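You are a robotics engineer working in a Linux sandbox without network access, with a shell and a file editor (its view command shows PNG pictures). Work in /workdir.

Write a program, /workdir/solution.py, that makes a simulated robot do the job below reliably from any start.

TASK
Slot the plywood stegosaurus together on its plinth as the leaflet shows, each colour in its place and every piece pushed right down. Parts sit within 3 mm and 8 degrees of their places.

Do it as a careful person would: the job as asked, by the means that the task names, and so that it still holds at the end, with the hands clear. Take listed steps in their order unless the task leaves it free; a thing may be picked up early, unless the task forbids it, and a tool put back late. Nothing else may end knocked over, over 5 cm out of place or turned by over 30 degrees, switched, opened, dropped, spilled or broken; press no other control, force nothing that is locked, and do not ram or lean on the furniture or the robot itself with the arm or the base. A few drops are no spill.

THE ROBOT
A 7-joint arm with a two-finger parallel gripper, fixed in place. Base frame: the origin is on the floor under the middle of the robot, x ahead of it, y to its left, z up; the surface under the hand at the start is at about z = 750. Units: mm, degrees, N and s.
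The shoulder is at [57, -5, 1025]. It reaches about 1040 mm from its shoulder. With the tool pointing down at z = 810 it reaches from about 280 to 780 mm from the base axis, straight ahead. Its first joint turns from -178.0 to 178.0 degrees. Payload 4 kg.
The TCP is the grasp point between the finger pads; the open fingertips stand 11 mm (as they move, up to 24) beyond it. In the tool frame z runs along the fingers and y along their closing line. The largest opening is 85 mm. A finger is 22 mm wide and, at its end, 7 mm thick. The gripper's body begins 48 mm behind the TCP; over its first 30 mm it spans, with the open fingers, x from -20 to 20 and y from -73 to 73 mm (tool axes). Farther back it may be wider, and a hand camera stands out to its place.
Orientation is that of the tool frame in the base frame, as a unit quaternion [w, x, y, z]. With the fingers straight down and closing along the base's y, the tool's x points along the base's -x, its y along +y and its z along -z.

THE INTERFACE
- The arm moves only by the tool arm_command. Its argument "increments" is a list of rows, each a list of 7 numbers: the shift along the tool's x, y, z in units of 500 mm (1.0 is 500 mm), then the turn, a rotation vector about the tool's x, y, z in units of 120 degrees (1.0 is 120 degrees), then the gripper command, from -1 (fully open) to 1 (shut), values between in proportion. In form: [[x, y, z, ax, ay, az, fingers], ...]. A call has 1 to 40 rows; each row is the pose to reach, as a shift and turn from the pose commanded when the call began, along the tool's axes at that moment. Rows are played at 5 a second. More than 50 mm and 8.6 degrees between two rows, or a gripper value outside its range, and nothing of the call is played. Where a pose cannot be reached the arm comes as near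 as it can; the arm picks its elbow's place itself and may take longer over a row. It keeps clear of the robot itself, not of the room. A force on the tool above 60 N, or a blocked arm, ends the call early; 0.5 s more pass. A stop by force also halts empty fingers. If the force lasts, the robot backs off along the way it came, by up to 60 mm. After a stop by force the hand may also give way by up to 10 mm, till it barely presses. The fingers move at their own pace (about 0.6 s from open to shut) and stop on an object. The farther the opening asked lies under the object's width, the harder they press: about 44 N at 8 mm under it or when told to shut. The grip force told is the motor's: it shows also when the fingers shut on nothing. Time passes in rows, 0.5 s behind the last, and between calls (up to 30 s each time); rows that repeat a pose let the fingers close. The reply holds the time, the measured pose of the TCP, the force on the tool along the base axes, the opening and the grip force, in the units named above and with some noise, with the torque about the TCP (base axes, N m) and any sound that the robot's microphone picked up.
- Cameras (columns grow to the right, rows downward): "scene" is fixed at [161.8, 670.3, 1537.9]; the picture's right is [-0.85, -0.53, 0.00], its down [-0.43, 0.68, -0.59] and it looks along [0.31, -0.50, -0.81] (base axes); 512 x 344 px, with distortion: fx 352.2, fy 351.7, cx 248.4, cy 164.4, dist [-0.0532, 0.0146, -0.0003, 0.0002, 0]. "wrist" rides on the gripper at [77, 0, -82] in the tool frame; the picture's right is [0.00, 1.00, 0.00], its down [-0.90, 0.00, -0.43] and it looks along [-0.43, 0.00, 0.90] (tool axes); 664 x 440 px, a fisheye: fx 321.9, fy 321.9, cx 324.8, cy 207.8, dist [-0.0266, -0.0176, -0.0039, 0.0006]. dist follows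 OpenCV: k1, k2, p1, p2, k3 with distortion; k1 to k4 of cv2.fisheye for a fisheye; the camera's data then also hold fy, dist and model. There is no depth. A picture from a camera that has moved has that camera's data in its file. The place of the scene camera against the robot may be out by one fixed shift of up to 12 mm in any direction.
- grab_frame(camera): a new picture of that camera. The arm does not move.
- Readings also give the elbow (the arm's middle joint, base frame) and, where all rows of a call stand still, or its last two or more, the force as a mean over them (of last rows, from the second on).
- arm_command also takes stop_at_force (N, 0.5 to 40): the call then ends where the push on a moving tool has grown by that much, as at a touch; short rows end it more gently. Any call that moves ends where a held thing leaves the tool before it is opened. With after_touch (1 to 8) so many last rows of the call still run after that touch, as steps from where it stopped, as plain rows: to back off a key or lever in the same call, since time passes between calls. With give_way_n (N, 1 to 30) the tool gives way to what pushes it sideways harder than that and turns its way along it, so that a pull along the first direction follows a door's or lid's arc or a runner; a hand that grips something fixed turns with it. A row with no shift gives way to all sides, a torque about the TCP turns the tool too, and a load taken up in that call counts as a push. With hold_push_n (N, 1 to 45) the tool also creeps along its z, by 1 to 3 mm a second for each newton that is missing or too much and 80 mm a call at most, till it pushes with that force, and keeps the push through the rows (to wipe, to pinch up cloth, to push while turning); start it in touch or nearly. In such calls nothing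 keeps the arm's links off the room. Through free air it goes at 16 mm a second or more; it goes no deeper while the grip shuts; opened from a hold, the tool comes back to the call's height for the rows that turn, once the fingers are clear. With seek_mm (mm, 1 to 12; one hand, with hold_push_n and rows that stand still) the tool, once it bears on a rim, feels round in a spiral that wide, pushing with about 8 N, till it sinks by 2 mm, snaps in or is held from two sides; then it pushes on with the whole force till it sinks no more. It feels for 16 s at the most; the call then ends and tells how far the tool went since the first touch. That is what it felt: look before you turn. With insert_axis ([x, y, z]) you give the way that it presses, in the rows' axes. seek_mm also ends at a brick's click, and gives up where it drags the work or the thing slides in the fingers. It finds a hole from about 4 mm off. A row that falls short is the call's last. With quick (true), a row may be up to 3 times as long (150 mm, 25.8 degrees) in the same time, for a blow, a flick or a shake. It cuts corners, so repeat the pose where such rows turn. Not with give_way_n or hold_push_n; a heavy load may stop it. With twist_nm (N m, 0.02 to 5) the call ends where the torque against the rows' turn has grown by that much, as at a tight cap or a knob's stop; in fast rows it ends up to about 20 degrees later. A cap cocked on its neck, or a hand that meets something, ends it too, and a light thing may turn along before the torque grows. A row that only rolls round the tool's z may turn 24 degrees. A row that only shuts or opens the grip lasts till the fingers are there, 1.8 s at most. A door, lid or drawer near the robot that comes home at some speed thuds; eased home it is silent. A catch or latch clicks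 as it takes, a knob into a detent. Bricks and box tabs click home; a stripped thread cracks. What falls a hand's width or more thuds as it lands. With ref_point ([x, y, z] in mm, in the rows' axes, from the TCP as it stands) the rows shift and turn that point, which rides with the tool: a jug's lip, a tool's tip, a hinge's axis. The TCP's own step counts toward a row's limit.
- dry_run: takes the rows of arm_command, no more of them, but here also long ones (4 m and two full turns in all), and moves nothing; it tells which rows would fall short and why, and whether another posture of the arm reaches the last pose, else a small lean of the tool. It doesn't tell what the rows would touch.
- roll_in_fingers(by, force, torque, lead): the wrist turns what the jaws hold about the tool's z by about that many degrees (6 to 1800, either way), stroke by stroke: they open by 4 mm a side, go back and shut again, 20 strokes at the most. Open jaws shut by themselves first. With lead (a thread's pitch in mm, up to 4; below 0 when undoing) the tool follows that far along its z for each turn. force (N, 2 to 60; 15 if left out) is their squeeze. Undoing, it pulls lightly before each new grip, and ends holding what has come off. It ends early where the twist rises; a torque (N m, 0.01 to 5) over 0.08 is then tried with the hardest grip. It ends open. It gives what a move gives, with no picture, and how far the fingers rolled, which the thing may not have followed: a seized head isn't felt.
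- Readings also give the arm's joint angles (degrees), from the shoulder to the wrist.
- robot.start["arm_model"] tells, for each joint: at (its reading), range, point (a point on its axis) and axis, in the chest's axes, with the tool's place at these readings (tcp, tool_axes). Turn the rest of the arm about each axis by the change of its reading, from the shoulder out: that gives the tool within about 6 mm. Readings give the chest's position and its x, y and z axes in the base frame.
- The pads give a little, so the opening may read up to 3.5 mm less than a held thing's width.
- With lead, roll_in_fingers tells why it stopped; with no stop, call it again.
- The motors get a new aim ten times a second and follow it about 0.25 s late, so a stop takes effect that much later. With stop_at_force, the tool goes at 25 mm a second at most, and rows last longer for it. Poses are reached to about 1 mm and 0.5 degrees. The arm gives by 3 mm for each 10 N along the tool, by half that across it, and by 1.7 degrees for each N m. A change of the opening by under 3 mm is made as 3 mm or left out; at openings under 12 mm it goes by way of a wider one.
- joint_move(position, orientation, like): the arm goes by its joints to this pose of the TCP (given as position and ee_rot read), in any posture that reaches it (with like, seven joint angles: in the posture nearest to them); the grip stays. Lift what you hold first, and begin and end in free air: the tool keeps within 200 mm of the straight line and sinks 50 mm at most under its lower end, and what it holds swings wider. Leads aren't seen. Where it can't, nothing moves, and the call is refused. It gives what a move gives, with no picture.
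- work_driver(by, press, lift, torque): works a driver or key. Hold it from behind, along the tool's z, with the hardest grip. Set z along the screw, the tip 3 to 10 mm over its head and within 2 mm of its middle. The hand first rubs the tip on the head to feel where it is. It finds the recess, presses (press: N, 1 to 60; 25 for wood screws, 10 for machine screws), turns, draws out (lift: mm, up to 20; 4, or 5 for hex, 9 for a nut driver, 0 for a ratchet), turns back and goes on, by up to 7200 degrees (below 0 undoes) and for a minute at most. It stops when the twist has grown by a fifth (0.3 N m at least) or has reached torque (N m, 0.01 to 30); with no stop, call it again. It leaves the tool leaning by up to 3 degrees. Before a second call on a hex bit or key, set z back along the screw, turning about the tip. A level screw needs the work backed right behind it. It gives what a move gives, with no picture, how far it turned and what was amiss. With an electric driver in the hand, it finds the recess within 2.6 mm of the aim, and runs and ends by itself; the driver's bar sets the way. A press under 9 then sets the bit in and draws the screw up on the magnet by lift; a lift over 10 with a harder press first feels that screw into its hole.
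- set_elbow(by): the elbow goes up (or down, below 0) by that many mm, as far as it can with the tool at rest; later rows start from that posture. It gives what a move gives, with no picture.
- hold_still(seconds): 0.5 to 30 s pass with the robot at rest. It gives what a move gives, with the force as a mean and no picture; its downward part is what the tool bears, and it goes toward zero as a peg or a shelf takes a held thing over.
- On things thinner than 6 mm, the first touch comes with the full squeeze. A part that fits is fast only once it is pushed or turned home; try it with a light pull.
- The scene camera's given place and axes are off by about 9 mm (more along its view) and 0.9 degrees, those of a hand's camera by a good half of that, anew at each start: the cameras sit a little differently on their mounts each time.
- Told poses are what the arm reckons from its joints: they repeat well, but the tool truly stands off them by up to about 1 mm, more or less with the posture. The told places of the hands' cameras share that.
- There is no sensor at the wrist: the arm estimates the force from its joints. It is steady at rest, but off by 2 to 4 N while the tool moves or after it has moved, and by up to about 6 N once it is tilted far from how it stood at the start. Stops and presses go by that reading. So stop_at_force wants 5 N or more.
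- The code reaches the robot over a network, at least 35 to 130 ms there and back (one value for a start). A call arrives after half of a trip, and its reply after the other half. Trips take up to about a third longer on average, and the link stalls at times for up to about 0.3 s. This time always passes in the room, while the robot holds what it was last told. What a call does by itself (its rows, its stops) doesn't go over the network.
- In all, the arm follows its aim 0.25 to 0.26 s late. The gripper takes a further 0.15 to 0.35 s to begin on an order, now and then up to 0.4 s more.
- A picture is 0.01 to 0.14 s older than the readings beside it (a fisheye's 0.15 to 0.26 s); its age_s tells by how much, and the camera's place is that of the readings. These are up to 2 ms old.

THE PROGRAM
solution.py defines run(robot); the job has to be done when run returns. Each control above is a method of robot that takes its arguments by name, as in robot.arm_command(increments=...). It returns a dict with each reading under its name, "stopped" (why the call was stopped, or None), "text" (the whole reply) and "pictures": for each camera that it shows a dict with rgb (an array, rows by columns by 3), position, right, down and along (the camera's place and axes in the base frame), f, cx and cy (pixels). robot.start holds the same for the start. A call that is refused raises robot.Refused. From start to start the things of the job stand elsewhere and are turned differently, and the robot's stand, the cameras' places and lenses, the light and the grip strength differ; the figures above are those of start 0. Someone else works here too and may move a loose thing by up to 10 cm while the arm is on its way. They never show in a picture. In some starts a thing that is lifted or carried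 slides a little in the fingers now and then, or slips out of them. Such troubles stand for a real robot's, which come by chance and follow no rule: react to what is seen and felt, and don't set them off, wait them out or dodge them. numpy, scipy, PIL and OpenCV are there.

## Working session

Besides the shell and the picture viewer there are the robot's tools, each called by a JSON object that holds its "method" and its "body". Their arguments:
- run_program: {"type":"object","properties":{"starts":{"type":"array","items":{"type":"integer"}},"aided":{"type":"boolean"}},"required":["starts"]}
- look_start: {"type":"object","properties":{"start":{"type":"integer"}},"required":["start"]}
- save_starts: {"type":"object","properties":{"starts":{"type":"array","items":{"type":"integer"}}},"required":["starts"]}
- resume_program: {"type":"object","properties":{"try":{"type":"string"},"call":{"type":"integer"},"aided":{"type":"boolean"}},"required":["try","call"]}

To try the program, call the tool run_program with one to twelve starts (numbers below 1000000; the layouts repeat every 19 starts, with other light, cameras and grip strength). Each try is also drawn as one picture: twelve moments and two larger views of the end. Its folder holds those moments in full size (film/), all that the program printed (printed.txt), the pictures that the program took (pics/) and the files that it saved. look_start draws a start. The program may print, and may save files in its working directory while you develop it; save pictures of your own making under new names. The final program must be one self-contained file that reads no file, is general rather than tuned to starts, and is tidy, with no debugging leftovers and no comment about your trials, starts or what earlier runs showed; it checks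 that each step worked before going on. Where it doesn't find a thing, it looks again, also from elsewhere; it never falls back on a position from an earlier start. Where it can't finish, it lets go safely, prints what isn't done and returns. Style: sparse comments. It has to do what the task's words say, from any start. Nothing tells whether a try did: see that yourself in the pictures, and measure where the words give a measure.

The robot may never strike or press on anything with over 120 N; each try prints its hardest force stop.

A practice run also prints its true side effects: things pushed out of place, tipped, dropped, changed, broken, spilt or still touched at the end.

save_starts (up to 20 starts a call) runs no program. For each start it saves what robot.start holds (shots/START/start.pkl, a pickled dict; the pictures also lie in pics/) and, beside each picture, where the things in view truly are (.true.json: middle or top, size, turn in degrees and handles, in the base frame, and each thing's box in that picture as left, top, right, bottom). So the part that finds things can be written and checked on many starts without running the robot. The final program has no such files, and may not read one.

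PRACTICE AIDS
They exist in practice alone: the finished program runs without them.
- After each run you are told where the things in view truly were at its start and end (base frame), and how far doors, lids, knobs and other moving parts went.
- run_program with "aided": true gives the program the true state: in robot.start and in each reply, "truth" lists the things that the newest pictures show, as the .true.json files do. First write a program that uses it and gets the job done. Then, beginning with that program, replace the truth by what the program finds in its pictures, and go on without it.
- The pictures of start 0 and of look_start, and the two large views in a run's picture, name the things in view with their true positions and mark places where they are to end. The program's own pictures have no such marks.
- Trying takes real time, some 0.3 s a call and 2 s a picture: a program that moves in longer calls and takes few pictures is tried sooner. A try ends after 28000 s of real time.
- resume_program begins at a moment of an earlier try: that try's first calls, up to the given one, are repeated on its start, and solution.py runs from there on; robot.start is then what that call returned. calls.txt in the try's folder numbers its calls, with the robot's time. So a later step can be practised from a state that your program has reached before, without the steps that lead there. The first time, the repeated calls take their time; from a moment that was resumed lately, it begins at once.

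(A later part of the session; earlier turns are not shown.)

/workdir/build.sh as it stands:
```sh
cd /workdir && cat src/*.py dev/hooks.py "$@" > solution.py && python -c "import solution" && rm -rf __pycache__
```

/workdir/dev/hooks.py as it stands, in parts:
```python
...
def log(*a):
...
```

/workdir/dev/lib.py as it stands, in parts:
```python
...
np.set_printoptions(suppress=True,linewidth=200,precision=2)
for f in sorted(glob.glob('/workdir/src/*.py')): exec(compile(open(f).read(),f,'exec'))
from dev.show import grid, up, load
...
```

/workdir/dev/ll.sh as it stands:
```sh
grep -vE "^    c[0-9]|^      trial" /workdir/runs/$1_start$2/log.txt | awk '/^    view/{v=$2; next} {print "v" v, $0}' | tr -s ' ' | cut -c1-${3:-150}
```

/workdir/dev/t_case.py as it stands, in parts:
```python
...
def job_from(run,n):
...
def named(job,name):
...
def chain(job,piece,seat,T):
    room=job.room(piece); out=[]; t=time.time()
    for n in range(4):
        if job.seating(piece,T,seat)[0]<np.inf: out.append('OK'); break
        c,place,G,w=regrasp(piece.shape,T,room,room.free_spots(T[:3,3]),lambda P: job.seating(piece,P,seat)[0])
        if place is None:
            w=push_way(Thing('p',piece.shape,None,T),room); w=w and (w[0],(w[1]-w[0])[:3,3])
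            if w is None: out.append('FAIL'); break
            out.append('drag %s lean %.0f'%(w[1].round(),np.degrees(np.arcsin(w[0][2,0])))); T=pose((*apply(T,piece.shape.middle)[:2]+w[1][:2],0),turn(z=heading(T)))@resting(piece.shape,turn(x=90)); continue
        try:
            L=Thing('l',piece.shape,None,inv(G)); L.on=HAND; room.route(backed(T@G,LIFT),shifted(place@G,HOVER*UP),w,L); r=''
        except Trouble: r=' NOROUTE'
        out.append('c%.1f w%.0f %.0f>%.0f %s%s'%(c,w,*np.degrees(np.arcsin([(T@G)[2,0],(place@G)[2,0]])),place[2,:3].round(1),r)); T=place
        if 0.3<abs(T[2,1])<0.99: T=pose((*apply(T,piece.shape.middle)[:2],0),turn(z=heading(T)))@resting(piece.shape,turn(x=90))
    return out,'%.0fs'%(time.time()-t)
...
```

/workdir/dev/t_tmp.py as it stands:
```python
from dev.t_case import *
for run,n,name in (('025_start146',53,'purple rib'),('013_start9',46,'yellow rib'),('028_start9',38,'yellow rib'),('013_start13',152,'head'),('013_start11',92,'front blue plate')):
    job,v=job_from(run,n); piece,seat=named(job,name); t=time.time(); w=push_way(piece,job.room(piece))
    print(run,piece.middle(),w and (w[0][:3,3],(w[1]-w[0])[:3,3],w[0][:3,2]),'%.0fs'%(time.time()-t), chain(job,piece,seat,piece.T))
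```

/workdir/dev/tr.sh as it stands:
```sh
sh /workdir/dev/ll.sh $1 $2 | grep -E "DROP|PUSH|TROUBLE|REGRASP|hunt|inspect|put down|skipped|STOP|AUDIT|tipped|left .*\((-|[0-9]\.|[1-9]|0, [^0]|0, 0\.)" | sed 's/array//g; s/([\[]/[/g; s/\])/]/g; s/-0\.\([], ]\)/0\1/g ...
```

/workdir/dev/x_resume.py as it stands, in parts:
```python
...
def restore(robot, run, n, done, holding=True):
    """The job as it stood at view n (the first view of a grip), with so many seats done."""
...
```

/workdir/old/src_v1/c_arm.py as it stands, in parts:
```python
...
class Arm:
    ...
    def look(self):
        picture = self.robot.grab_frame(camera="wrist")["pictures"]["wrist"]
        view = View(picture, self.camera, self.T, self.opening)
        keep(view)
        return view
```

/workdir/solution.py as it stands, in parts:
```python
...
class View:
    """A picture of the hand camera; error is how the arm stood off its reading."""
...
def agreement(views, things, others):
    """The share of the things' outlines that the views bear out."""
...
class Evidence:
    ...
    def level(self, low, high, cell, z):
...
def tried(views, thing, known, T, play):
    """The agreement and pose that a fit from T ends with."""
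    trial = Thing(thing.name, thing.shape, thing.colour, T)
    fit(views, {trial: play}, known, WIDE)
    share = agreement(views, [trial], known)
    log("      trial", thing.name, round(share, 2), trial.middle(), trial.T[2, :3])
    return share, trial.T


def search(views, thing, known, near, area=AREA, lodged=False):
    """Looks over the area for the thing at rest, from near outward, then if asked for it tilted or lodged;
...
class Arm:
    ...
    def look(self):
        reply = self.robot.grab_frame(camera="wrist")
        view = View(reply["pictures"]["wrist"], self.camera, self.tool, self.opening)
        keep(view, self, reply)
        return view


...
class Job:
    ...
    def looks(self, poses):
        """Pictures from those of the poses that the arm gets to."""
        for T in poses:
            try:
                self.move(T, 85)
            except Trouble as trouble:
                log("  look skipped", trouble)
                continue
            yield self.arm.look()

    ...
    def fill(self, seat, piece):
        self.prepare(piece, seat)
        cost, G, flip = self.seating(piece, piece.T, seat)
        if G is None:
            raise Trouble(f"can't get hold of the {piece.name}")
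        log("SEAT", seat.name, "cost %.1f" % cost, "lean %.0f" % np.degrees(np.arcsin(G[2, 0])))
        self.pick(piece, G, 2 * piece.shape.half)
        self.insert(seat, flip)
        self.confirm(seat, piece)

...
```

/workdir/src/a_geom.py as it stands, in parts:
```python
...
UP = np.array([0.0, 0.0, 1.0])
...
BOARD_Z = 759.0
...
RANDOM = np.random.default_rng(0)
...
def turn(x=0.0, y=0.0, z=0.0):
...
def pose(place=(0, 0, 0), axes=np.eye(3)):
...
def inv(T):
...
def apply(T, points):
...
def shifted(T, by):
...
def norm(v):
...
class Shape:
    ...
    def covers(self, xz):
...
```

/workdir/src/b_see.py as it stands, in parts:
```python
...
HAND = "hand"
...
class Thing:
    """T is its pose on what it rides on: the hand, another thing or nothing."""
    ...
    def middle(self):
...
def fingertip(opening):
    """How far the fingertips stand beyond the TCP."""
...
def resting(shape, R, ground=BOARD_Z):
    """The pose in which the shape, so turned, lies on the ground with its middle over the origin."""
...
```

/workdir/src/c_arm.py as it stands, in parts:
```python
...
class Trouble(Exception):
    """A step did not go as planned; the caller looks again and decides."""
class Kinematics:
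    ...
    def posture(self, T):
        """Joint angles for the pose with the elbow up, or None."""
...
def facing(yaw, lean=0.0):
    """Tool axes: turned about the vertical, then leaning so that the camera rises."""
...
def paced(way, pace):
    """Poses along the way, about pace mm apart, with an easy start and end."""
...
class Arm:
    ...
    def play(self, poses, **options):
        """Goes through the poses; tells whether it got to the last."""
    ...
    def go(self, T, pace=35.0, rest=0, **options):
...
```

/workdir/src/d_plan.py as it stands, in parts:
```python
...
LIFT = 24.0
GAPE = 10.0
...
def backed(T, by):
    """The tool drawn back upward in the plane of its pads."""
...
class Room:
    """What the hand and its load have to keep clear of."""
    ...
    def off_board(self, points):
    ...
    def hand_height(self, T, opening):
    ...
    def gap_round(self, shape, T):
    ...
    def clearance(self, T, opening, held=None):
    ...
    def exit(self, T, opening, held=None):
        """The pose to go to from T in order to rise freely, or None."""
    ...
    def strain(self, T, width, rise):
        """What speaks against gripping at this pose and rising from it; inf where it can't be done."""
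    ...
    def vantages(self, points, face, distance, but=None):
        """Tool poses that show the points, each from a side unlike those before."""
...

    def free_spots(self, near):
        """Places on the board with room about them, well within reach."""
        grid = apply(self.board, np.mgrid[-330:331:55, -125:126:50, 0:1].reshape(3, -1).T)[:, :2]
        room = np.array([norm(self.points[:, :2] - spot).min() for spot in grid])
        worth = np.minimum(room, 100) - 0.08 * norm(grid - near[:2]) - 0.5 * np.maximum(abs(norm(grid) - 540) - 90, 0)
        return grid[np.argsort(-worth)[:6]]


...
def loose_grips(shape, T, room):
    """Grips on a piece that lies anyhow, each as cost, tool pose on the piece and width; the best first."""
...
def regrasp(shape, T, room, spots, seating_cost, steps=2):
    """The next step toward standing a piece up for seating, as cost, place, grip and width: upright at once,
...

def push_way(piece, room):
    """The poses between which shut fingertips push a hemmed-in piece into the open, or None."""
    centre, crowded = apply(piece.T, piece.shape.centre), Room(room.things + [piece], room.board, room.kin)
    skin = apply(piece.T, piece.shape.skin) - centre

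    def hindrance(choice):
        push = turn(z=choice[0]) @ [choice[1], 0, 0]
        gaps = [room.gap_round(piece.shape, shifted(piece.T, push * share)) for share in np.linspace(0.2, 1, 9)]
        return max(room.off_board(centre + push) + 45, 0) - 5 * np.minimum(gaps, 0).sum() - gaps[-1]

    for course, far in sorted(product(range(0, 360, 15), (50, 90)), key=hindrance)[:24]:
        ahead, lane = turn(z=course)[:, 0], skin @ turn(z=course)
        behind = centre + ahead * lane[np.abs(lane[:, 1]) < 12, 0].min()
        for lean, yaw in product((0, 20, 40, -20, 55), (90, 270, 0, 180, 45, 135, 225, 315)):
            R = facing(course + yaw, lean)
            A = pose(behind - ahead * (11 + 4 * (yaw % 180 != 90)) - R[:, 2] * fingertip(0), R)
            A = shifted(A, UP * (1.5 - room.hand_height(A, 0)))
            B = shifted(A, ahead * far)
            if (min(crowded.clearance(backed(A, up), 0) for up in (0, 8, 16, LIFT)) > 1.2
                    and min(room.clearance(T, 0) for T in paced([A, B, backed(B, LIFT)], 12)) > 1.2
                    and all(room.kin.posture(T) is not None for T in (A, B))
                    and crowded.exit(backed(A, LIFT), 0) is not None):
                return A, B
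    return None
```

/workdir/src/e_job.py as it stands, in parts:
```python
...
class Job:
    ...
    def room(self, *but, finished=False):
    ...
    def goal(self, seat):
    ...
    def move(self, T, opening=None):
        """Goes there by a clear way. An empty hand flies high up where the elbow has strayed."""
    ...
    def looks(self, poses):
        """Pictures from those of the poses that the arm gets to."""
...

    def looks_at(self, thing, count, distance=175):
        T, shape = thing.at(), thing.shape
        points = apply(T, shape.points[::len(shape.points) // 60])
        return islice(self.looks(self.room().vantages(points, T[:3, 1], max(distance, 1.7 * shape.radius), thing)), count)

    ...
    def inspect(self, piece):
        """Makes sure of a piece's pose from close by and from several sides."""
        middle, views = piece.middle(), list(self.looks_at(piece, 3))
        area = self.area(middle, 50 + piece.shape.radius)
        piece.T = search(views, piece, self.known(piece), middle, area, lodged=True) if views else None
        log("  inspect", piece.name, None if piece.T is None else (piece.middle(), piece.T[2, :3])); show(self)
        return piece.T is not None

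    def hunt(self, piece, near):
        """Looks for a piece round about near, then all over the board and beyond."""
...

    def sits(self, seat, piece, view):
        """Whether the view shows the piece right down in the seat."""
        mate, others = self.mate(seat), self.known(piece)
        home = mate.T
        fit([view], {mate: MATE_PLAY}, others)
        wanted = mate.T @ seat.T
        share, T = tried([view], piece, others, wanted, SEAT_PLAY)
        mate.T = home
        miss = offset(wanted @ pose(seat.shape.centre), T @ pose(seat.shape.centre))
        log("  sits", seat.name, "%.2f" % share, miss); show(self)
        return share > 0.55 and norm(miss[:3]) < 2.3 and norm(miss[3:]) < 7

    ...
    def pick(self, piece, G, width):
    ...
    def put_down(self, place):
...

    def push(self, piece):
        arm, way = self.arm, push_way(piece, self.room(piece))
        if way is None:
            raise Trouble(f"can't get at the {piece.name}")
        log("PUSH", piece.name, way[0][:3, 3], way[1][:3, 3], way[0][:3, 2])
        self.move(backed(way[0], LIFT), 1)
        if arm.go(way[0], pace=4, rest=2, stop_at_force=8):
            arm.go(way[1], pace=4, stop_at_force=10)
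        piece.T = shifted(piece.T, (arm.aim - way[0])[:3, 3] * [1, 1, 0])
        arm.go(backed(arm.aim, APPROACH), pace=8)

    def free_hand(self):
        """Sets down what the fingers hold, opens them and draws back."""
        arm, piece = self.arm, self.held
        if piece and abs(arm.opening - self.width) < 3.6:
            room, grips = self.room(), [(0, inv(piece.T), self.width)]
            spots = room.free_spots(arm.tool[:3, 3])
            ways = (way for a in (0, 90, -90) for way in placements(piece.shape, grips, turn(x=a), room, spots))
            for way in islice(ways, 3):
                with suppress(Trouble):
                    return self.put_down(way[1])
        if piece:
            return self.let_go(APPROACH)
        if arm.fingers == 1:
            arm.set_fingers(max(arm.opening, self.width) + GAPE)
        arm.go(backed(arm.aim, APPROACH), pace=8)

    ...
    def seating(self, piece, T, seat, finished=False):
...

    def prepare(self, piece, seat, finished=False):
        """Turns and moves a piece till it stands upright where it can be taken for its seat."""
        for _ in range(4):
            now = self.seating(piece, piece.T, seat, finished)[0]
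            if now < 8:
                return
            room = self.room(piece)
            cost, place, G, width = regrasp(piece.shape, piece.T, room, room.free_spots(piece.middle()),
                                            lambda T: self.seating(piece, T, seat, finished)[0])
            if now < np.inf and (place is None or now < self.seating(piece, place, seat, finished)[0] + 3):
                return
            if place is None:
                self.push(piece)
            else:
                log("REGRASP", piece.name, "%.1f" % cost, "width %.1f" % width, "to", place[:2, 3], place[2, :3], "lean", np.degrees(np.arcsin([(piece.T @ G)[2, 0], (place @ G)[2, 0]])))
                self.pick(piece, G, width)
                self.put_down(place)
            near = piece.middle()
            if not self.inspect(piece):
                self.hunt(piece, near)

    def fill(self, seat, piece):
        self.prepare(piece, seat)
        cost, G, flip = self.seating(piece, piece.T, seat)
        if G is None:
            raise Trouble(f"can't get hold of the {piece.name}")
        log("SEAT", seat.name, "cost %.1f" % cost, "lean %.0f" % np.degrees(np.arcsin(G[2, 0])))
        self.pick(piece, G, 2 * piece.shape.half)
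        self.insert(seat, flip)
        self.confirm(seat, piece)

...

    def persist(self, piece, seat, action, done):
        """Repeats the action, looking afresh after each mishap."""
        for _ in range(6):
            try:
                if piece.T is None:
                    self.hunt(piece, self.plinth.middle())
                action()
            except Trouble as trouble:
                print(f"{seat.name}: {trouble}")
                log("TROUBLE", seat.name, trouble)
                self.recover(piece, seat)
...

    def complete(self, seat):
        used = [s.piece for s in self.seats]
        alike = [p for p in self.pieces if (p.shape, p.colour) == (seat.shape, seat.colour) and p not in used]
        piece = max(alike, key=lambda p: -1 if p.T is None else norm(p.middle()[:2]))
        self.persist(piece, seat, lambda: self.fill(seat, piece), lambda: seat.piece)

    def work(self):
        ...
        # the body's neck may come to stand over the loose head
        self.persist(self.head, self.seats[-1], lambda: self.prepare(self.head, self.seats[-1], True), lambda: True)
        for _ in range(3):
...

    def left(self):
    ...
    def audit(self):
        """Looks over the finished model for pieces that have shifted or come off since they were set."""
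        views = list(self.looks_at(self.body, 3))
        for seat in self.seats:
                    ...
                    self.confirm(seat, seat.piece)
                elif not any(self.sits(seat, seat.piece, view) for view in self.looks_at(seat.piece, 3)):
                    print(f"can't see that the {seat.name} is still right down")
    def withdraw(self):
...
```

```bash
cd /workdir; python - <<'E'
s=open('src/d_plan.py').read()
s=s[:s.index("def push_way")]+'''def push_way(piece, room):
    """The poses between which shut fingertips push a hemmed-in piece toward the open, or None."""
    centre, crowded = apply(piece.T, piece.shape.centre), Room(room.things + [piece], room.board, room.kin)
    skin = apply(piece.T, piece.shape.skin) - centre

    def hindrance(choice):
        push = turn(z=choice[0]) @ [choice[1], 0, 0]
        rubs = [min(room.gap_round(piece.shape, shifted(piece.T, push * share)), 0) for share in np.linspace(0.2, 1, 9)]
        return max(room.off_board(centre + push) + 45, 0) - 2 * sum(rubs) - room.openness(centre + push)

    for course, far in sorted(product(range(0, 360, 15), (30, 55, 90)), key=hindrance)[:36]:
        ahead, lane = turn(z=course)[:, 0], skin @ turn(z=course)
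        behind = centre + ahead * lane[np.abs(lane[:, 1]) < 12, 0].min()
        for lean, yaw, back in product((0, 20, 40, -20, 55), (90, 270, 0, 180, 45, 135, 225, 315), (10, 14, 19)):
            R = facing(course + yaw, lean)
            A = pose(behind - ahead * back - R[:, 2] * fingertip(0), R)
            A = shifted(A, UP * (1.5 - room.hand_height(A, 0)))
            B = shifted(A, ahead * far)
            if (all(crowded.clearance(backed(A, up), 0) > 1 for up in (0, 8, 16, LIFT))
                    and all(room.clearance(T, 0) > 1 for T in paced([A, B, backed(B, LIFT)], 12))
                    and all(room.kin.posture(T) is not None for T in (A, B))
                    and crowded.exit(backed(A, LIFT), 0) is not None):
                return A, B
    return None
'''
s=s.replace('''    def free_spots(self, near):''','''    def openness(self, spot):
        return min(norm(self.points[:, :2] - spot[:2]).min(), 100)

    def free_spots(self, near):''')
s=s.replace('''        room = np.array([norm(self.points[:, :2] - spot).min() for spot in grid])
        worth = np.minimum(room, 100) - 0.08''','''        room = np.array([self.openness(spot) for spot in grid])
        worth = room - 0.08''')
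open('src/d_plan.py','w').write(s)
E
sed -i 's/, chain(job,piece,seat,piece.T))/, chain(job,piece,seat,piece.T) if w else "")/' dev/t_tmp.py; python -m dev.t_tmp
```

```text
025_start146 [527.27  46.42 772.14] (array([471.56,  46.46, 786.75]), array([30.,  0.,  0.]), array([ 0.34, -0.  , -0.94])) 33s (['drag [30.  0.  0.] lean 20', 'FAIL'], '115s')
013_start9 [620.32 100.45 761.61] (array([659.06,  94.69, 786.75]), array([-28.98,   7.76,   0.  ]), array([-0.3 , -0.17, -0.94])) 14s (['drag [-29.   8.   0.] lean 20', 'drag [-21. -21.   0.] lean 0', 'FAIL'], '107s')
028_start9 [597.86 127.67 761.62] (array([640.23, 127.73, 784.43]), array([-30.,   0.,   0.]), array([ 0.,  0., -1.])) 32s (['drag [-30.   0.   0.] lean 0', 'drag [-30.   0.   0.] lean -20', 'FAIL'], '146s')
013_start13 [575.2  354.17 768.63] (array([566.16, 325.93, 784.43]), array([14.24, 53.13,  0.  ]), array([ 0.,  0., -1.])) 2s (['drag [14. 53.  0.] lean 0', 'c10.6 w53 62>-28 [0. 0. 1.]', 'OK'], '5s')
013_start11 [611.87 254.91 774.89] (array([558.83, 253.71, 785.91]), array([30.,  0.,  0.]), array([ 0.64, -0.  , -0.77])) 33s (['drag [30.  0.  0.] lean 40', 'FAIL'], '90s')/workdir/src/d_plan.py:246: RuntimeWarning: invalid value encountered in arcsin
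  aslant = turn(*np.cross(face, UP) * max(35 - np.degrees(np.arcsin(face[2])), 0)) @ T[:3, :3]
```

```bash
cd /workdir; cat > dev/t_mc.py <<'E'
from dev.t_case import *
import sys
QUIET[0]=True
rng=np.random.default_rng(int(sys.argv[1]))
def takeable(piece,T,room):
    for c,G,width in loose_grips(piece.shape,T,room):
        load=Thing("load",piece.shape,None,inv(G)); load.on=HAND
        if room.strain(T@G,width,LIFT)<np.inf and room.exit(backed(T@G,LIFT),width+GAPE,load) is not None: return True
    return False
t0=time.time(); res=[]
while time.time()-t0<500:
    run=rng.choice(['026_start146','026_start145','026_start136','026_start149'])
    job,v=job_from(run,9); i=int(rng.choice([0,1,3,4,5,6,7,8,9,10,11,12]))
    for s,p in list(zip(job.seats,job.pieces))[:i]: p.T=job.goal(s); s.piece=p
    piece,seat=job.pieces[i],job.seats[i]; a,b=piece.middle(),job.goal(seat)[:3,3]; room=job.room(piece)
    for _ in range(50):
        c=a+(b-a)*rng.uniform()+rng.normal(0,35,3)
        T=pose((*c[:2],0),turn(z=rng.uniform(0,360)))@resting(piece.shape,turn(x=90))
        if room.gap_round(piece.shape,T)>0.5 and room.off_board(c)<-30 and not (np.abs(apply(inv(job.plinth.T),c)[:2])<[85,42]).all(): break
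    else: continue
    piece.T=T
    if takeable(piece,T,room): res.append('ok'); continue
    loose=sorted((p for p in job.pieces[i+1:] if p is not job.body),key=lambda p:norm(p.middle()-c))
    r='none'
    for k in (1,2,3):
        if takeable(piece,T,job.room(piece,*loose[:k])): r='aside%d'%k; break
    res.append(r); print(r,seat.name,(c-job.plinth.T[:3,3])[:2].round(),flush=True)
print({k:res.count(k) for k in set(res)})
E
export OMP_NUM_THREADS=1; (python -m dev.t_mc 1 > /tmp/m1.txt &  python -m dev.t_mc 2 > /tmp/m2.txt; wait); tail -qn1 /tmp/m1.txt /tmp/m2.txt; grep -h none /tmp/m1.txt /tmp/m2.txt | head -30 | tr '\n' ';'
```

```text
{'aside1': 6, 'ok': 167, 'none': 16}
{'ok': 120, 'aside1': 6, 'aside2': 3, 'none': 14}
none front pink plate [ 30. 113.];none tail [  23. -126.];none front blue plate [ 25. 142.];none front blue plate [-20. 113.];none front blue plate [ 17. 173.];none red rib [  20. -129.];none tail [   6. -129.];none tail [   5. -148.];none orange rib [  22. -143.];none front blue plate [ 96. 277.];none yellow rib [  16. -134.];none purple rib [   6. -142.];none front blue plate [ -2. 124.];none purple rib [   9. -123.];none head [ 22. 129.];none orange rib [  24. -124.];{'aside1': 6, 'ok': 167, 'none': 16};none back pink plate [ 30. 140.];none head [ 18. 121.];none back blue plate [  13. -121.];none purple rib [   9. -122.];none front blue plate [ 54. 139.];none front blue plate [ 32. 153.];none purple rib [  12. -130.];none yellow rib [  26. -130.];none back pink plate [ 15. 136.];none back blue plate [  14. -124.];none back blue plate [   2. -124.];none purple rib [  11. -127.];none tail [  11. -125.];
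```

```bash
cd /workdir; python - <<'E'
s=open('src/d_plan.py').read()
s=s[:s.index("def push_way")]+'''def push_way(piece, room):
    """The poses between which shut fingertips push a piece out from under the model, or None."""
    centre, crowded = apply(piece.T, piece.shape.centre), Room(room.things + [piece], room.board, room.kin)
    skin, tall = apply(piece.T, piece.shape.skin) - centre, room.points[room.points[:, 2] > BOARD_Z + 20, :2]
    pushes = []
    for course, far in product(range(0, 360, 15), range(20, 111, 15)):
        push = turn(z=course) @ [far, 0, 0]
        gain = min(norm(tall - (centre + push)[:2]).min(), 80) - norm(tall - centre[:2]).min()
        rub = min(room.gap_round(piece.shape, shifted(piece.T, push * share)) for share in np.linspace(0.2, 1, 6))
        if gain > 12 and rub > -4 and room.off_board(centre + push) < -45:
            pushes.append((gain + min(rub, 4), course, far))
    for _, course, far in sorted(pushes, reverse=True):
        ahead, lane = turn(z=course)[:, 0], skin @ turn(z=course)
        behind = centre + ahead * lane[np.abs(lane[:, 1]) < 12, 0].min()
        for lean, yaw in product((0, 25, 45, 62, -25), (0, 180, 90, 270)):
            R = facing(course + yaw, lean)
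            A = pose(behind - ahead * 17 - R[:, 2] * fingertip(0), R)
            A = shifted(A, UP * (1.5 - room.hand_height(A, 0)))
            B = shifted(A, ahead * (far + 7))
            if (all(room.clearance(T, 0) > 1 for T in paced([B, A], 12))
                    and all(crowded.clearance(backed(A, up), 0) > 1 for up in (0, 8, 16, LIFT))
                    and all(room.kin.posture(T) is not None for T in (A, B))
                    and crowded.exit(backed(A, LIFT), 0) is not None):
                return A, B
    return None
'''
s=s.replace("np.degrees(np.arcsin(face[2]))","np.degrees(np.arcsin(min(face[2], 1)))")
open('src/d_plan.py','w').write(s)
s=open('dev/t_mc.py').read()
s=s.replace("c=a+(b-a)*rng.uniform()+rng.normal(0,35,3)","c=job.plinth.T[:3,3]+[rng.uniform(-32,32),rng.choice([-1,1])*rng.uniform(113,165),0]").replace("rng.choice([0,1,3","rng.choice([3")
s=s[:s.index("    if takeable(piece,T,room): res")]+'''    loose=sorted((p for p in job.pieces[i+1:] if p is not job.body),key=lambda p:norm(p.middle()-c))
    if takeable(piece,T,job.room(piece,*loose[:2])): res.append('ok'); continue
    r='none'; t=time.time(); out=[]
    for k in range(2):
        w=push_way(piece,room); n=0
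        if w is None: w=push_way(piece,job.room(piece,*loose[:2])); n=2
        if w is None: break
        d=(w[1]-w[0])[:3,3]; out+=[n,d[:2].round(),w[0][:3,2].round(1)]; piece.T=shifted(piece.T,d*(1-7/norm(d)))
        if takeable(piece,piece.T,job.room(piece,*loose[:2])): r='push%d'%k; break
    res.append(r); print(r,seat.name,(c-job.plinth.T[:3,3])[:2].round(),*out,'%.0fs'%(time.time()-t),flush=True)
print({k:res.count(k) for k in set(res)})
'''
open('dev/t_mc2.py','w').write(s.replace("<500","<330"))
E
export OMP_NUM_THREADS=1; (python -m dev.t_mc2 1 > /tmp/m1.txt &  python -m dev.t_mc2 2 > /tmp/m2.txt; wait); cat /tmp/m1.txt /tmp/m2.txt | tr -s ' '
```

```text
none yellow rib [ 14. -127.] 2 [-57. 0.] [-0.4 0. -0.9] 52s
push0 tail [ 12. 123.] 0 [62. 36.] [ 0.4 -0.8 -0.5] 7s
push1 yellow rib [ 6. -151.] 0 [-36. -62.] [-0.4 0.2 -0.9] 2 [-27. 0.] [ 0. 0.4 -0.9] 41s
push0 purple rib [ -7. 123.] 0 [-101. -58.] [ 0.4 -0.6 -0.7] 5s
push1 purple rib [ -8. 120.] 0 [72. 0.] [ 0.7 -0. -0.7] 0 [26. -7.] [ 0.9 -0.2 -0.5] 16s
push1 orange rib [-26. 127.] 0 [87. 0.] [ 0.7 -0. -0.7] 0 [ 36. -21.] [ 0.8 -0.4 -0.5] 18s
none orange rib [ 14. -128.] 0 [15. 55.] [-0.4 0.1 -0.9] 36s
push0 tail [-16. 132.] 0 [ 99. -26.] [ 0.9 -0.2 -0.5] 11s
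push1 yellow rib [ 32. 156.] 2 [27. 0.] [ 0.7 -0. -0.7] 2 [26. -7.] [ 0.9 -0.2 -0.5] 40s
{'push1': 4, 'ok': 30, 'push0': 3, 'none': 2}
push1 front blue plate [-25. 118.] 0 [87. 0.] [ 0.7 -0. -0.7] 0 [26. -7.] [ 0.9 -0.2 -0.5] 23s
push0 yellow rib [ 11. -160.] 2 [72. 0.] [ 0. 0.7 -0.7] 14s
push0 back pink plate [ 30. 126.] 0 [26. -7.] [ 0.9 -0.2 -0.5] 9s
push0 red rib [ 15. 127.] 0 [ 70. -19.] [ 0.9 -0.2 -0.5] 5s
push0 front pink plate [ -0. -126.] 0 [-40. -40.] [-0.5 0.5 -0.7] 19s
none head [ -4. -126.] 12s
push1 front pink plate [ -6. 119.] 0 [57. 0.] [ 0.7 -0. -0.7] 0 [26. -7.] [ 0.9 -0.2 -0.5] 25s
none head [ 17. -120.] 9s
push0 orange rib [ 25. 163.] 2 [28. 49.] [ 0.8 -0.4 -0.5] 20s
push1 tail [-25. 125.] 0 [87. 0.] [ 0.7 -0. -0.7] 0 [26. -7.] [ 0.9 -0.2 -0.5] 25s
{'ok': 61, 'none': 2, 'push1': 3, 'push0': 5}
```

```bash
cd /workdir; python - <<'E'
s=open('src/e_job.py').read()
old=s[s.index("    def push(self"):s.index("    def free_hand")]
s=s.replace(old,'''    def relocate(self, piece, place, G, width):
        log("REGRASP", piece.name, "width %.1f" % width, "to", place[:2, 3], place[2, :3], "lean", np.degrees(np.arcsin([(piece.T @ G)[2, 0], (place @ G)[2, 0]])))
        self.pick(piece, G, width)
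        self.put_down(place)
        self.find_again(piece)

    def push(self, piece):
        arm, way = self.arm, push_way(piece, self.room(piece))
        if way is None:
            raise Trouble(f"can't get at the {piece.name}")
        log("PUSH", piece.name, way[0][:3, 3], way[1][:3, 3], way[0][:3, 2])
        self.move(backed(way[0], LIFT), 1)
        if arm.go(way[0], pace=4, rest=2, stop_at_force=8):
            arm.go(way[1], pace=4, stop_at_force=10)
        piece.T = shifted(piece.T, (arm.aim - way[0])[:3, 3] * [1, 1, 0])
        arm.play(paced([arm.aim, shifted(way[0], UP), backed(way[0], LIFT)], 8))
        self.find_again(piece)

''')
s=s.replace('''    def sits(self, seat''','''    def find_again(self, piece):
        near = piece.middle()
        if not self.inspect(piece):
            self.hunt(piece, near)

    def sits(self, seat''')
old=s[s.index("    def prepare(self"):s.index("    def fill(self")]
s=s.replace(old,'''    def next_move(self, piece, seat, finished=False):
        room = self.room(piece)
        return regrasp(piece.shape, piece.T, room, room.free_spots(piece.middle()),
                       lambda T: self.seating(piece, T, seat, finished)[0])[1:]

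    def loose(self, seat):
        """The pieces that would suit the seat and sit in none yet."""
        used = [s.piece for s in self.seats]
        return [p for p in self.pieces if (p.shape, p.colour) == (seat.shape, seat.colour) and p not in used]

    def uncover(self, piece):
        """Sets a neighbour of a hemmed-in piece aside or, with none left, pushes the piece into the open."""
        others = [(norm((p.middle() - piece.middle())[:2]), p, seat) for seat in self.left() for p in self.loose(seat)
                  if p not in (piece, self.body) and p.T is not None]
        for distance, other, seat in sorted(others, key=lambda o: o[0]):
            place, G, width = self.next_move(other, seat) if distance < 100 else (None,) * 3
            if place is not None:
                return self.persist(other, seat, lambda: self.relocate(other, place, G, width))
        self.push(piece)

    def prepare(self, piece, seat, finished=False):
        """Turns and moves a piece till it stands upright where it can be taken for its seat."""
        for _ in range(5):
            now = self.seating(piece, piece.T, seat, finished)[0]
            if now < 8:
                return
            place, G, width = self.next_move(piece, seat, finished)
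            if now < np.inf and (place is None or now < self.seating(piece, place, seat, finished)[0] + 3):
                return
            if place is None:
                self.uncover(piece)
            else:
                self.relocate(piece, place, G, width)

''')
s=s.replace("def persist(self, piece, seat, action, done):","def persist(self, piece, seat, action, done=lambda: True):")
s=s.replace("self.seats[-1], True), lambda: True)","self.seats[-1], True))")
s=s.replace('''        used = [s.piece for s in self.seats]
        alike = [p for p in self.pieces if (p.shape, p.colour) == (seat.shape, seat.colour) and p not in used]
        piece = max(alike, key''','''        piece = max(self.loose(seat), key''')
open('src/e_job.py','w').write(s)
E
cat > dev/x_case.py <<'E'


def run(robot):
    job = restore(robot, "028_start9", 38, 3)
    with suppress(Trouble):
        job.complete(job.seats[3])
    job.withdraw()
E
sh build.sh dev/x_resume.py dev/x_case.py; grep -E "view 38 " runs/028_start9/log.txt; sed -n '224,227p' runs/028_start9/calls.txt | cut -c1-100; wc -l runs/028_start9/calls.txt; grep -n grab runs/028_start9/calls.txt | sed -n '84p' | cut -c1-100
```

```text
    view 38 c245 cpu 72.2
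224 359.2 s arm_command
225 359.3 s grab_frame
226 369.1 s arm_command
227 371.1 s arm_command
689 runs/028_start9/calls.txt
470:470 883.7 s grab_frame
```

{"method": "resume_program", "body": {"try": "028_start9", "call": 470, "aided": true}}

```text
start 9: the program ran to its end; ended at 2285 s after 654 calls; force stops 0; side effects: none; picture: runs/029_start9/film.png
truly, at the start (base frame, mm): leg piece middle [530.0, 435.0, 795.0], turned 0.0 degrees; leg piece middle [530.0, 490.0, 795.0], turned 0.0 degrees; dinosaur body middle [675.0, 242.0, 785.0], turned -90.0 degrees; rib piece middle [530.0, 0.0, 787.0], turned 0.0 degrees; rib piece middle [630.0, 55.0, 791.0], turned 0.0 degrees; rib piece middle [530.0, -55.0, 791.0], turned 0.0 degrees; rib piece middle [530.0, 55.0, 787.0], turned 0.0 degrees; back plate middle [530.0, 545.0, 780.0], turned 0.0 degrees; back plate middle [630.0, 460.0, 785.0], turned -90.0 degrees; back plate middle [630.0, -20.0, 785.0], turned -90.0 degrees; back plate middle [630.0, 540.0, 780.0], turned -90.0 degrees; dinosaur head middle [475.0, 151.0, 772.0], turned 85.0 degrees; tail piece middle [525.0, 110.0, 786.0], turned 0.0 degrees; dinosaur plinth middle [570.0, 245.0, 768.0], turned -90.0 degrees; dinosaur board middle [530.0, 245.0, 760.0], turned -90.0 degrees; dinosaur leaflet middle [849.0, 257.0, 883.0], turned -98.0 degrees
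truly, at the end (base frame, mm): leg piece middle [570.0, 204.0, 801.0], turned 0.0 degrees; leg piece middle [570.0, 284.0, 801.0], turned 0.0 degrees; dinosaur body middle [570.0, 231.0, 835.0], turned -90.0 degrees; rib piece middle [571.0, 304.0, 855.0], turned 180.0 degrees; rib piece middle [405.0, 411.0, 791.0], turned 0.0 degrees; rib piece middle [529.0, -55.0, 791.0], turned 0.0 degrees; rib piece middle [403.0, 25.0, 787.0], turned 0.0 degrees; back plate middle [530.0, 545.0, 780.0], turned 0.0 degrees; back plate middle [630.0, 460.0, 785.0], turned -90.0 degrees; back plate middle [629.0, -20.0, 785.0], turned -90.0 degrees; back plate middle [630.0, 540.0, 780.0], turned -90.0 degrees; dinosaur head middle [475.0, 151.0, 772.0], turned 85.0 degrees; tail piece middle [405.0, 300.0, 786.0], turned 0.0 degrees; dinosaur plinth middle [570.0, 244.0, 768.0], turned -90.0 degrees; dinosaur board middle [530.0, 245.0, 760.0], turned -90.0 degrees; dinosaur leaflet middle [849.0, 257.0, 883.0], turned -98.0 degrees
orange rib: the orange rib is not where it was
yellow rib: can't get hold of the yellow rib
yellow rib: can't get hold of the yellow rib
yellow rib: can't get hold of the yellow rib
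yellow rib: nothing in the fingers
```

```bash
cd /workdir; sh dev/tr.sh 029 9 150| head -30; grep -A12 "^PUSH" runs/029_start9/log.txt | cut -c1-70 | grep -B1 -A1 stopped | head -9
```

```text
v REGRASP tail width 6.0 to [404.97 299.71] [0. 0. 1.] lean [ 0. -0.11]
v2 put down [ 0.87 -0.07 -0.33 0. 0.13 0.23] [ 2.8 -1.7 1.3]
v5 inspect tail ([405.24, 299.81, 785.72], [0., 0., 1.])
v5 REGRASP orange rib width 6.0 to [405.03 409.71] [0. 0. 1.] lean [0. 0.06]
v6 TROUBLE orange rib the orange rib is not where it was
v10 hunt orange rib 200 ([630.13, 52.11, 790.49], [0 , -0.11, 0.99])
v13 inspect orange rib ([629.94, 51.85, 790.4 ], [ 0. , -0.1 , 0.99])
v13 REGRASP orange rib width 6.0 to [405.03 409.71] [0. 0. 1.] lean [0. 0.02]
v15 put down [-0.3 -0.25 0.33 -0.12 -0.08 0.21] [ 1.9 -2.2 2.7]
v18 inspect orange rib ([404.75, 410.12, 790.4 ], [ 0., 0, 1.])
v18 REGRASP purple rib width 6.0 to [404.82 24.71] [0. 0. 1.] lean [ 0. -0.02]
v20 put down [-0.19 0.17 -0.31 -0.13 0.15 -0.13] [ 2.5 -1.5 1.5]
v23 inspect purple rib ([403.97, 24.75, 786.48], [0., 0., 1.])
v23 PUSH yellow rib [575.99 83.42 785.2 ] [626.91 134.33 785.2 ] [-0.5 0.5 -0.71]
v26 inspect yellow rib ([601.56, 128.34, 761.63], [ 0. , 1. , -0.01])
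v26 TROUBLE yellow rib can't get hold of the yellow rib
v30 hunt yellow rib 200 ([601.73, 128.43, 761.63], [ 0., 1., 0])
v33 inspect yellow rib ([601.44, 128.32, 761.9 ], [ 0., 1., 0])
v33 PUSH yellow rib [578.82 83.1 785.2 ] [629.73 134.01 785.2 ] [-0.5 0.5 -0.71]
v36 inspect yellow rib ([602.21, 128.44, 761.69], [ 0., 1., 0])
v36 PUSH yellow rib [579.53 83.14 785.2 ] [630.44 134.05 785.2 ] [-0.5 0.5 -0.71]
v39 inspect yellow rib ([603.21, 128.52, 761.61], [ 0., 1., 0])
v39 PUSH yellow rib [580.45 83.09 785.2 ] [620.75 123.4 785.2 ] [-0.5 0.5 -0.71]
v42 inspect yellow rib ([604. , 128.57, 761.53], [ 0. , 1. , -0.01])
v42 PUSH yellow rib [581.2 83.08 785.2 ] [610.9 112.78 785.2 ] [-0.5 0.5 -0.71]
v45 inspect yellow rib ([605.05, 128.56, 761.54], [ 0., 1., 0])
v45 PUSH yellow rib [582.22 83.01 785.2 ] [611.92 112.71 785.2 ] [-0.5 0.5 -0.71]
v48 inspect yellow rib ([606.06, 128.55, 761.56], [ 0., 1., 0])
v48 TROUBLE yellow rib can't get hold of the yellow rib
v52 hunt yellow rib 200 ([605.85, 128.36, 761.57], [ 0., 1., 0])
```

```bash
cd /workdir; sh dev/tr.sh 029 9 150| tail -n +31 | grep -vE "hunt|put down" | tail -9 | cut -c1-110; python - <<'E'
s=open('src/d_plan.py').read()
old=s[s.index("    centre, crowded = apply(piece.T"):s.index("    for _, course, far in sorted(pushes")]
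s=s.replace(old,'''    shape, crowded = piece.shape, Room(room.things + [piece], room.board, room.kin)
    centre, tall = apply(piece.T, shape.centre), room.points[room.points[:, 2] > BOARD_Z + 20]
    skin, pushes = apply(piece.T, shape.skin) - centre, []
    for course in range(0, 360, 15):
        for far in range(5, 111, 7):
            push = turn(z=course) @ [far, 0, 0]
            around = apply(inv(shifted(piece.T, push)), room.points) - shape.centre
            if shape.covers((1.1 * around[np.abs(around[:, 1]) < shape.half] + shape.centre)[:, ::2]).any():
                break
            gain = min(norm((tall - centre - push)[:, :2]).min(), 80) - norm((tall - centre)[:, :2]).min()
            if gain > 10 and far % 2 and room.off_board(centre + push) < -45:
                pushes.append((gain, course, far))
''')
open('src/d_plan.py','w').write(s)
E
sed -i 's/<330/<240/' dev/t_mc2.py; export OMP_NUM_THREADS=1; (python -m dev.t_mc2 1 > /tmp/m1.txt &  python -m dev.t_mc2 2 > /tmp/m2.txt; wait); cat /tmp/m1.txt /tmp/m2.txt | tr -s ' ' | cut -c1-60 | grep -E "none|ok"
cat > dev/t_tmp.py <<'E'
from dev.t_case import *
for run,n,name in (('025_start146',53,'purple rib'),('029_start9',23,'yellow rib'),('013_start13',152,'head'),('013_start11',92,'front blue plate')):
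    job,v=job_from(run,n); piece,seat=named(job,name); t=time.time(); w=push_way(piece,job.room(piece))
    print(run,piece.middle(),w and (w[0][:3,3],(w[1]-w[0])[:3,3],w[0][:3,2]),'%.0fs'%(time.time()-t))
E
python -m dev.t_tmp
```

```text
v80 PUSH yellow rib [529.63 75.38 786.84] [601.63 75.38 786.84] [ 0. 0.42 -0.91]
v83 inspect yellow rib ([584.48, 106.11, 761.87], [ 0., 1., 0])
v83 REGRASP yellow rib width 47.3 to [419.09 495.46] [0. 1. 0.] lean [-28. -27.82]
v88 inspect yellow rib ([404.39, 518.63, 761.68], [0, 1., 0])
v88 REGRASP yellow rib width 46.0 to [405.12 574.71] [0. 0. 1.] lean [-28. 62.08]
v89 TROUBLE yellow rib nothing in the fingers
v96 inspect yellow rib ([410.94, 522.15, 761.8 ], [ 0., 1., 0])
v96 REGRASP yellow rib width 46.0 to [405.12 574.71] [0. 0. 1.] lean [-28. 62.16]
v101 inspect yellow rib ([404.97, 574.23, 786.34], [0, 0, 1.])
none yellow rib [ 14. -127.] 6s
none yellow rib [ 6. -151.] 2 [40. 0.] [ 0. 0.7 -0.7] 12s
none orange rib [ 14. -128.] 4s
none yellow rib [ 1. -120.] 4s
none front blue plate [ 0. -118.] 11s
{'none': 5, 'push1': 4, 'push0': 3, 'ok': 36}
none front blue plate [-25. 118.] 0 [82. 0.] [ 0.7 -0. -0.7]
none front pink plate [ -0. -126.] 12s
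none head [ -4. -126.] 8s
none head [ 17. -120.] 7s
{'none': 4, 'ok': 56, 'push1': 1, 'push0': 4}
025_start146 [527.27  46.42 772.14] None 0s
029_start9 [597.86 127.67 761.62] None 3s
013_start13 [575.2  354.17 768.63] (array([574.06, 314.29, 784.43]), array([  0., 110.,   0.]), array([ 0.,  0., -1.])) 0s
013_start11 [611.87 254.91 774.89] (array([559.29, 253.71, 785.2 ]), array([40.,  0.,  0.]), array([ 0.71, -0.  , -0.71])) 14s
```

```bash
cd /workdir; python - <<'E'
s=open('src/d_plan.py').read()
old=s[s.index("    for course in range(0, 360, 15):\n        for far"):s.index("    for _, course, far in sorted(pushes")]
s=s.replace(old,'''    for course in range(0, 360, 15):
        # chance keeps a push that stuck from being chosen over and over
        hindrance = RANDOM.uniform(0, 25)
        for far in range(12, 111, 14):
            push = turn(z=course) @ [far, 0, 0]
            around = apply(inv(shifted(piece.T, push)), room.points) - shape.centre
            hindrance += 30 * shape.covers((1.1 * around[np.abs(around[:, 1]) < shape.half] + shape.centre)[:, ::2]).any()
            gain = min(norm((tall - centre - push)[:, :2]).min(), 80) - norm((tall - centre)[:, :2]).min()
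            if gain > 10 and room.off_board(centre + push) < -45:
                pushes.append((gain - hindrance, course, far))
''')
open('src/d_plan.py','w').write(s)
E
python -m dev.t_tmp; grep -A8 "view 89 " runs/029_start9/log.txt | grep -v trial | cut -c1-130;  grep -A8 "view 97 " runs/029_start9/log.txt | grep -v trial | cut -c1-130
```

```text
025_start146 [527.27  46.42 772.14] None 9s
029_start9 [597.86 127.67 761.62] (array([542.21, 127.73, 786.84]), array([19.,  0.,  0.]), array([ 0.42, -0.  , -0.91])) 2s
013_start13 [575.2  354.17 768.63] (array([597.98, 313.98, 784.43]), array([-9.5 , 16.45,  0.  ]), array([ 0.,  0., -1.])) 1s
013_start11 [611.87 254.91 774.89] (array([565.02, 263.38, 781.45]), array([45.4 , 12.16,  0.  ]), array([ 0.23, -0.85, -0.47])) 9s
    view 89 c556 cpu 191.7
  pick yellow rib [-0.29  0.11  0.96  0.12 -0.2   0.03] agree 0.84
    c557 [403.5 520.4 834.4] [-0.4 -1.  -3. ] 55.9 2112.6 [-28.4  46.6] 
    c558 [403.5 520.3 784.1] [-0.4 -2.8 -0.4] 55.9 2115.7 [-27.5  44.2] 
    c559 [401.1 522.  790.7] [ 0.1  0.2 -1.2] 0.0 2117.8 [-27.4  44.5] ['stopped in row 3: the held thing left the tool; the comma
TROUBLE yellow rib nothing in the fingers
    c560 [401.2 522.1 791. ] [ 0.2  0.3 -1.2] 56.4 2119.5 [-27.4  44.5] 
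    c561 [400.8 522.1 840.7] [ 0.1 -1.8 -1.6] 56.4 2121.7 [-27.4  47.2] 
    view 97 c595 cpu 193.6
  pick yellow rib [-0.28  0.09  0.79  0.09  0.01 -0.01] agree 0.84
    c596 [413.8 519.1 834.3] [-0.7 -3.8 -2.9] 56.4 2186.9 [ 4.5 57.2] 
    c597 [413.9 518.9 784.2] [-1.2 -2.7 -1.5] 56.4 2189.9 [ 4.3 55.2] 
    c598 [413.9 519.  784.3] [-1.3 -2.5 -1.6] 46.1 2191.7 [ 4.3 55.1] 
    view 98 c599 cpu 193.7
  grip [-0.19 -0.22  0.05  0.08  0.1  -0.05]
    c600 [413.8 519.2 808.2] [ 1.2  0.7 -1.9] 46.1 2193.2 [ 4.3 56. ] 
```

```bash
cd /workdir; cat > dev/final.py <<'E'
import glob,re,ast
s=''.join(open(f).read() for f in sorted(glob.glob('/workdir/src/*.py')))
s='\n'.join(l for l in s.split('\n') if not re.match(r'\s*(log\(|note\(self|keep\(view|before = piece\.T$)',l))
for a,b in [
 ("            except Trouble as trouble:\n                continue","            except Trouble:\n                continue"),
 ("        cost, G, flip = self.seating(piece, piece.T, seat)","        _, G, flip = self.seating(piece, piece.T, seat)"),
 ('''        reply = self.robot.grab_frame(camera="wrist")
        view = View(reply["pictures"]["wrist"], self.camera, self.tool, self.opening)
        return view''','''        picture = self.robot.grab_frame(camera="wrist")["pictures"]["wrist"]
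        return View(picture, self.camera, self.tool, self.opening)'''),
 ("    share = agreement(views, [trial], known)\n    return share, trial.T","    return agreement(views, [trial], known), trial.T"),
]:
    assert s.count(a)==1,a
    s=s.replace(a,b)
assert not re.search(r'\b(show|note)\(|[^.]\blog\(',s)
open('/workdir/solution.py','w').write(s)
tree=ast.parse(s)
for f in ast.walk(tree):
    if isinstance(f,ast.FunctionDef):
        st={n.id for n in ast.walk(f) if isinstance(n,ast.Name) and isinstance(n.ctx,ast.Store)}|{a.arg for a in f.args.args}
        ld={n.id for n in ast.walk(f) if isinstance(n,ast.Name) and isinstance(n.ctx,ast.Load)}
        if st-ld-{'_','self'}: print('unused in',f.name,st-ld-{'_','self'})
for w in set(re.findall(r'^(?:\s*def |class )?([A-Za-z_]+)(?: = |\()',s,re.M)):
    if len(re.findall(r'\b'+w+r'\b',s))<2: print('once:',w)
print(len(s.split('\n')),'lines; long:',[i+1 for i,l in enumerate(s.split('\n')) if len(l)>120])
E
python dev/final.py; python -c "import solution"; rm -rf __pycache__; awk 'length>120{print NR": "$0}' solution.py
```

```text
1609 lines; long: [1161, 1280]
1161:             hindrance += 30 * shape.covers((1.1 * around[np.abs(around[:, 1]) < shape.half] + shape.centre)[:, ::2]).any()
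1280:         return islice(self.looks(self.room().vantages(points, T[:3, 1], max(distance, 1.7 * shape.radius), thing)), count)
```

```bash
cd /workdir; python - <<'E'
s=open('src/d_plan.py').read()
s=s.replace('''            hindrance += 30 * shape.covers((1.1 * around[np.abs(around[:, 1]) < shape.half] + shape.centre)[:, ::2]).any()
''','''            level = 1.1 * around[np.abs(around[:, 1]) < shape.half] + shape.centre
            hindrance += 30 * shape.covers(level[:, ::2]).any()
''')
open('src/d_plan.py','w').write(s)
s=open('src/e_job.py').read()
s=s.replace('''        return islice(self.looks(self.room().vantages(points, T[:3, 1], max(distance, 1.7 * shape.radius), thing)), count)
''','''        poses = self.room().vantages(points, T[:3, 1], max(175, 1.7 * shape.radius), thing)
        return islice(self.looks(poses), count)
''').replace("def looks_at(self, thing, count, distance=175):","def looks_at(self, thing, count=3):")
s=s.replace("self.looks_at(piece, 3)","self.looks_at(piece)").replace("self.looks_at(self.body, 3)","self.looks_at(self.body)").replace("self.looks_at(seat.piece, 3)","self.looks_at(seat.piece)")
open('src/e_job.py','w').write(s)
E
grep -n "looks_at(" src/e_job.py | cut -c1-110; python dev/final.py; python -c "import solution"; rm -rf __pycache__; cp solution.py old/sol_030.py
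```

```text
100:    def looks_at(self, thing, count=3):
144:        middle, views = piece.middle(), list(self.looks_at(piece))
184:        if not any(self.sits(seat, piece, view) for view in self.looks_at(piece)):
426:        views = list(self.looks_at(self.body))
432:                elif not any(self.sits(seat, seat.piece, view) for view in self.looks_at(seat.piece)):
1611 lines; long: []
```

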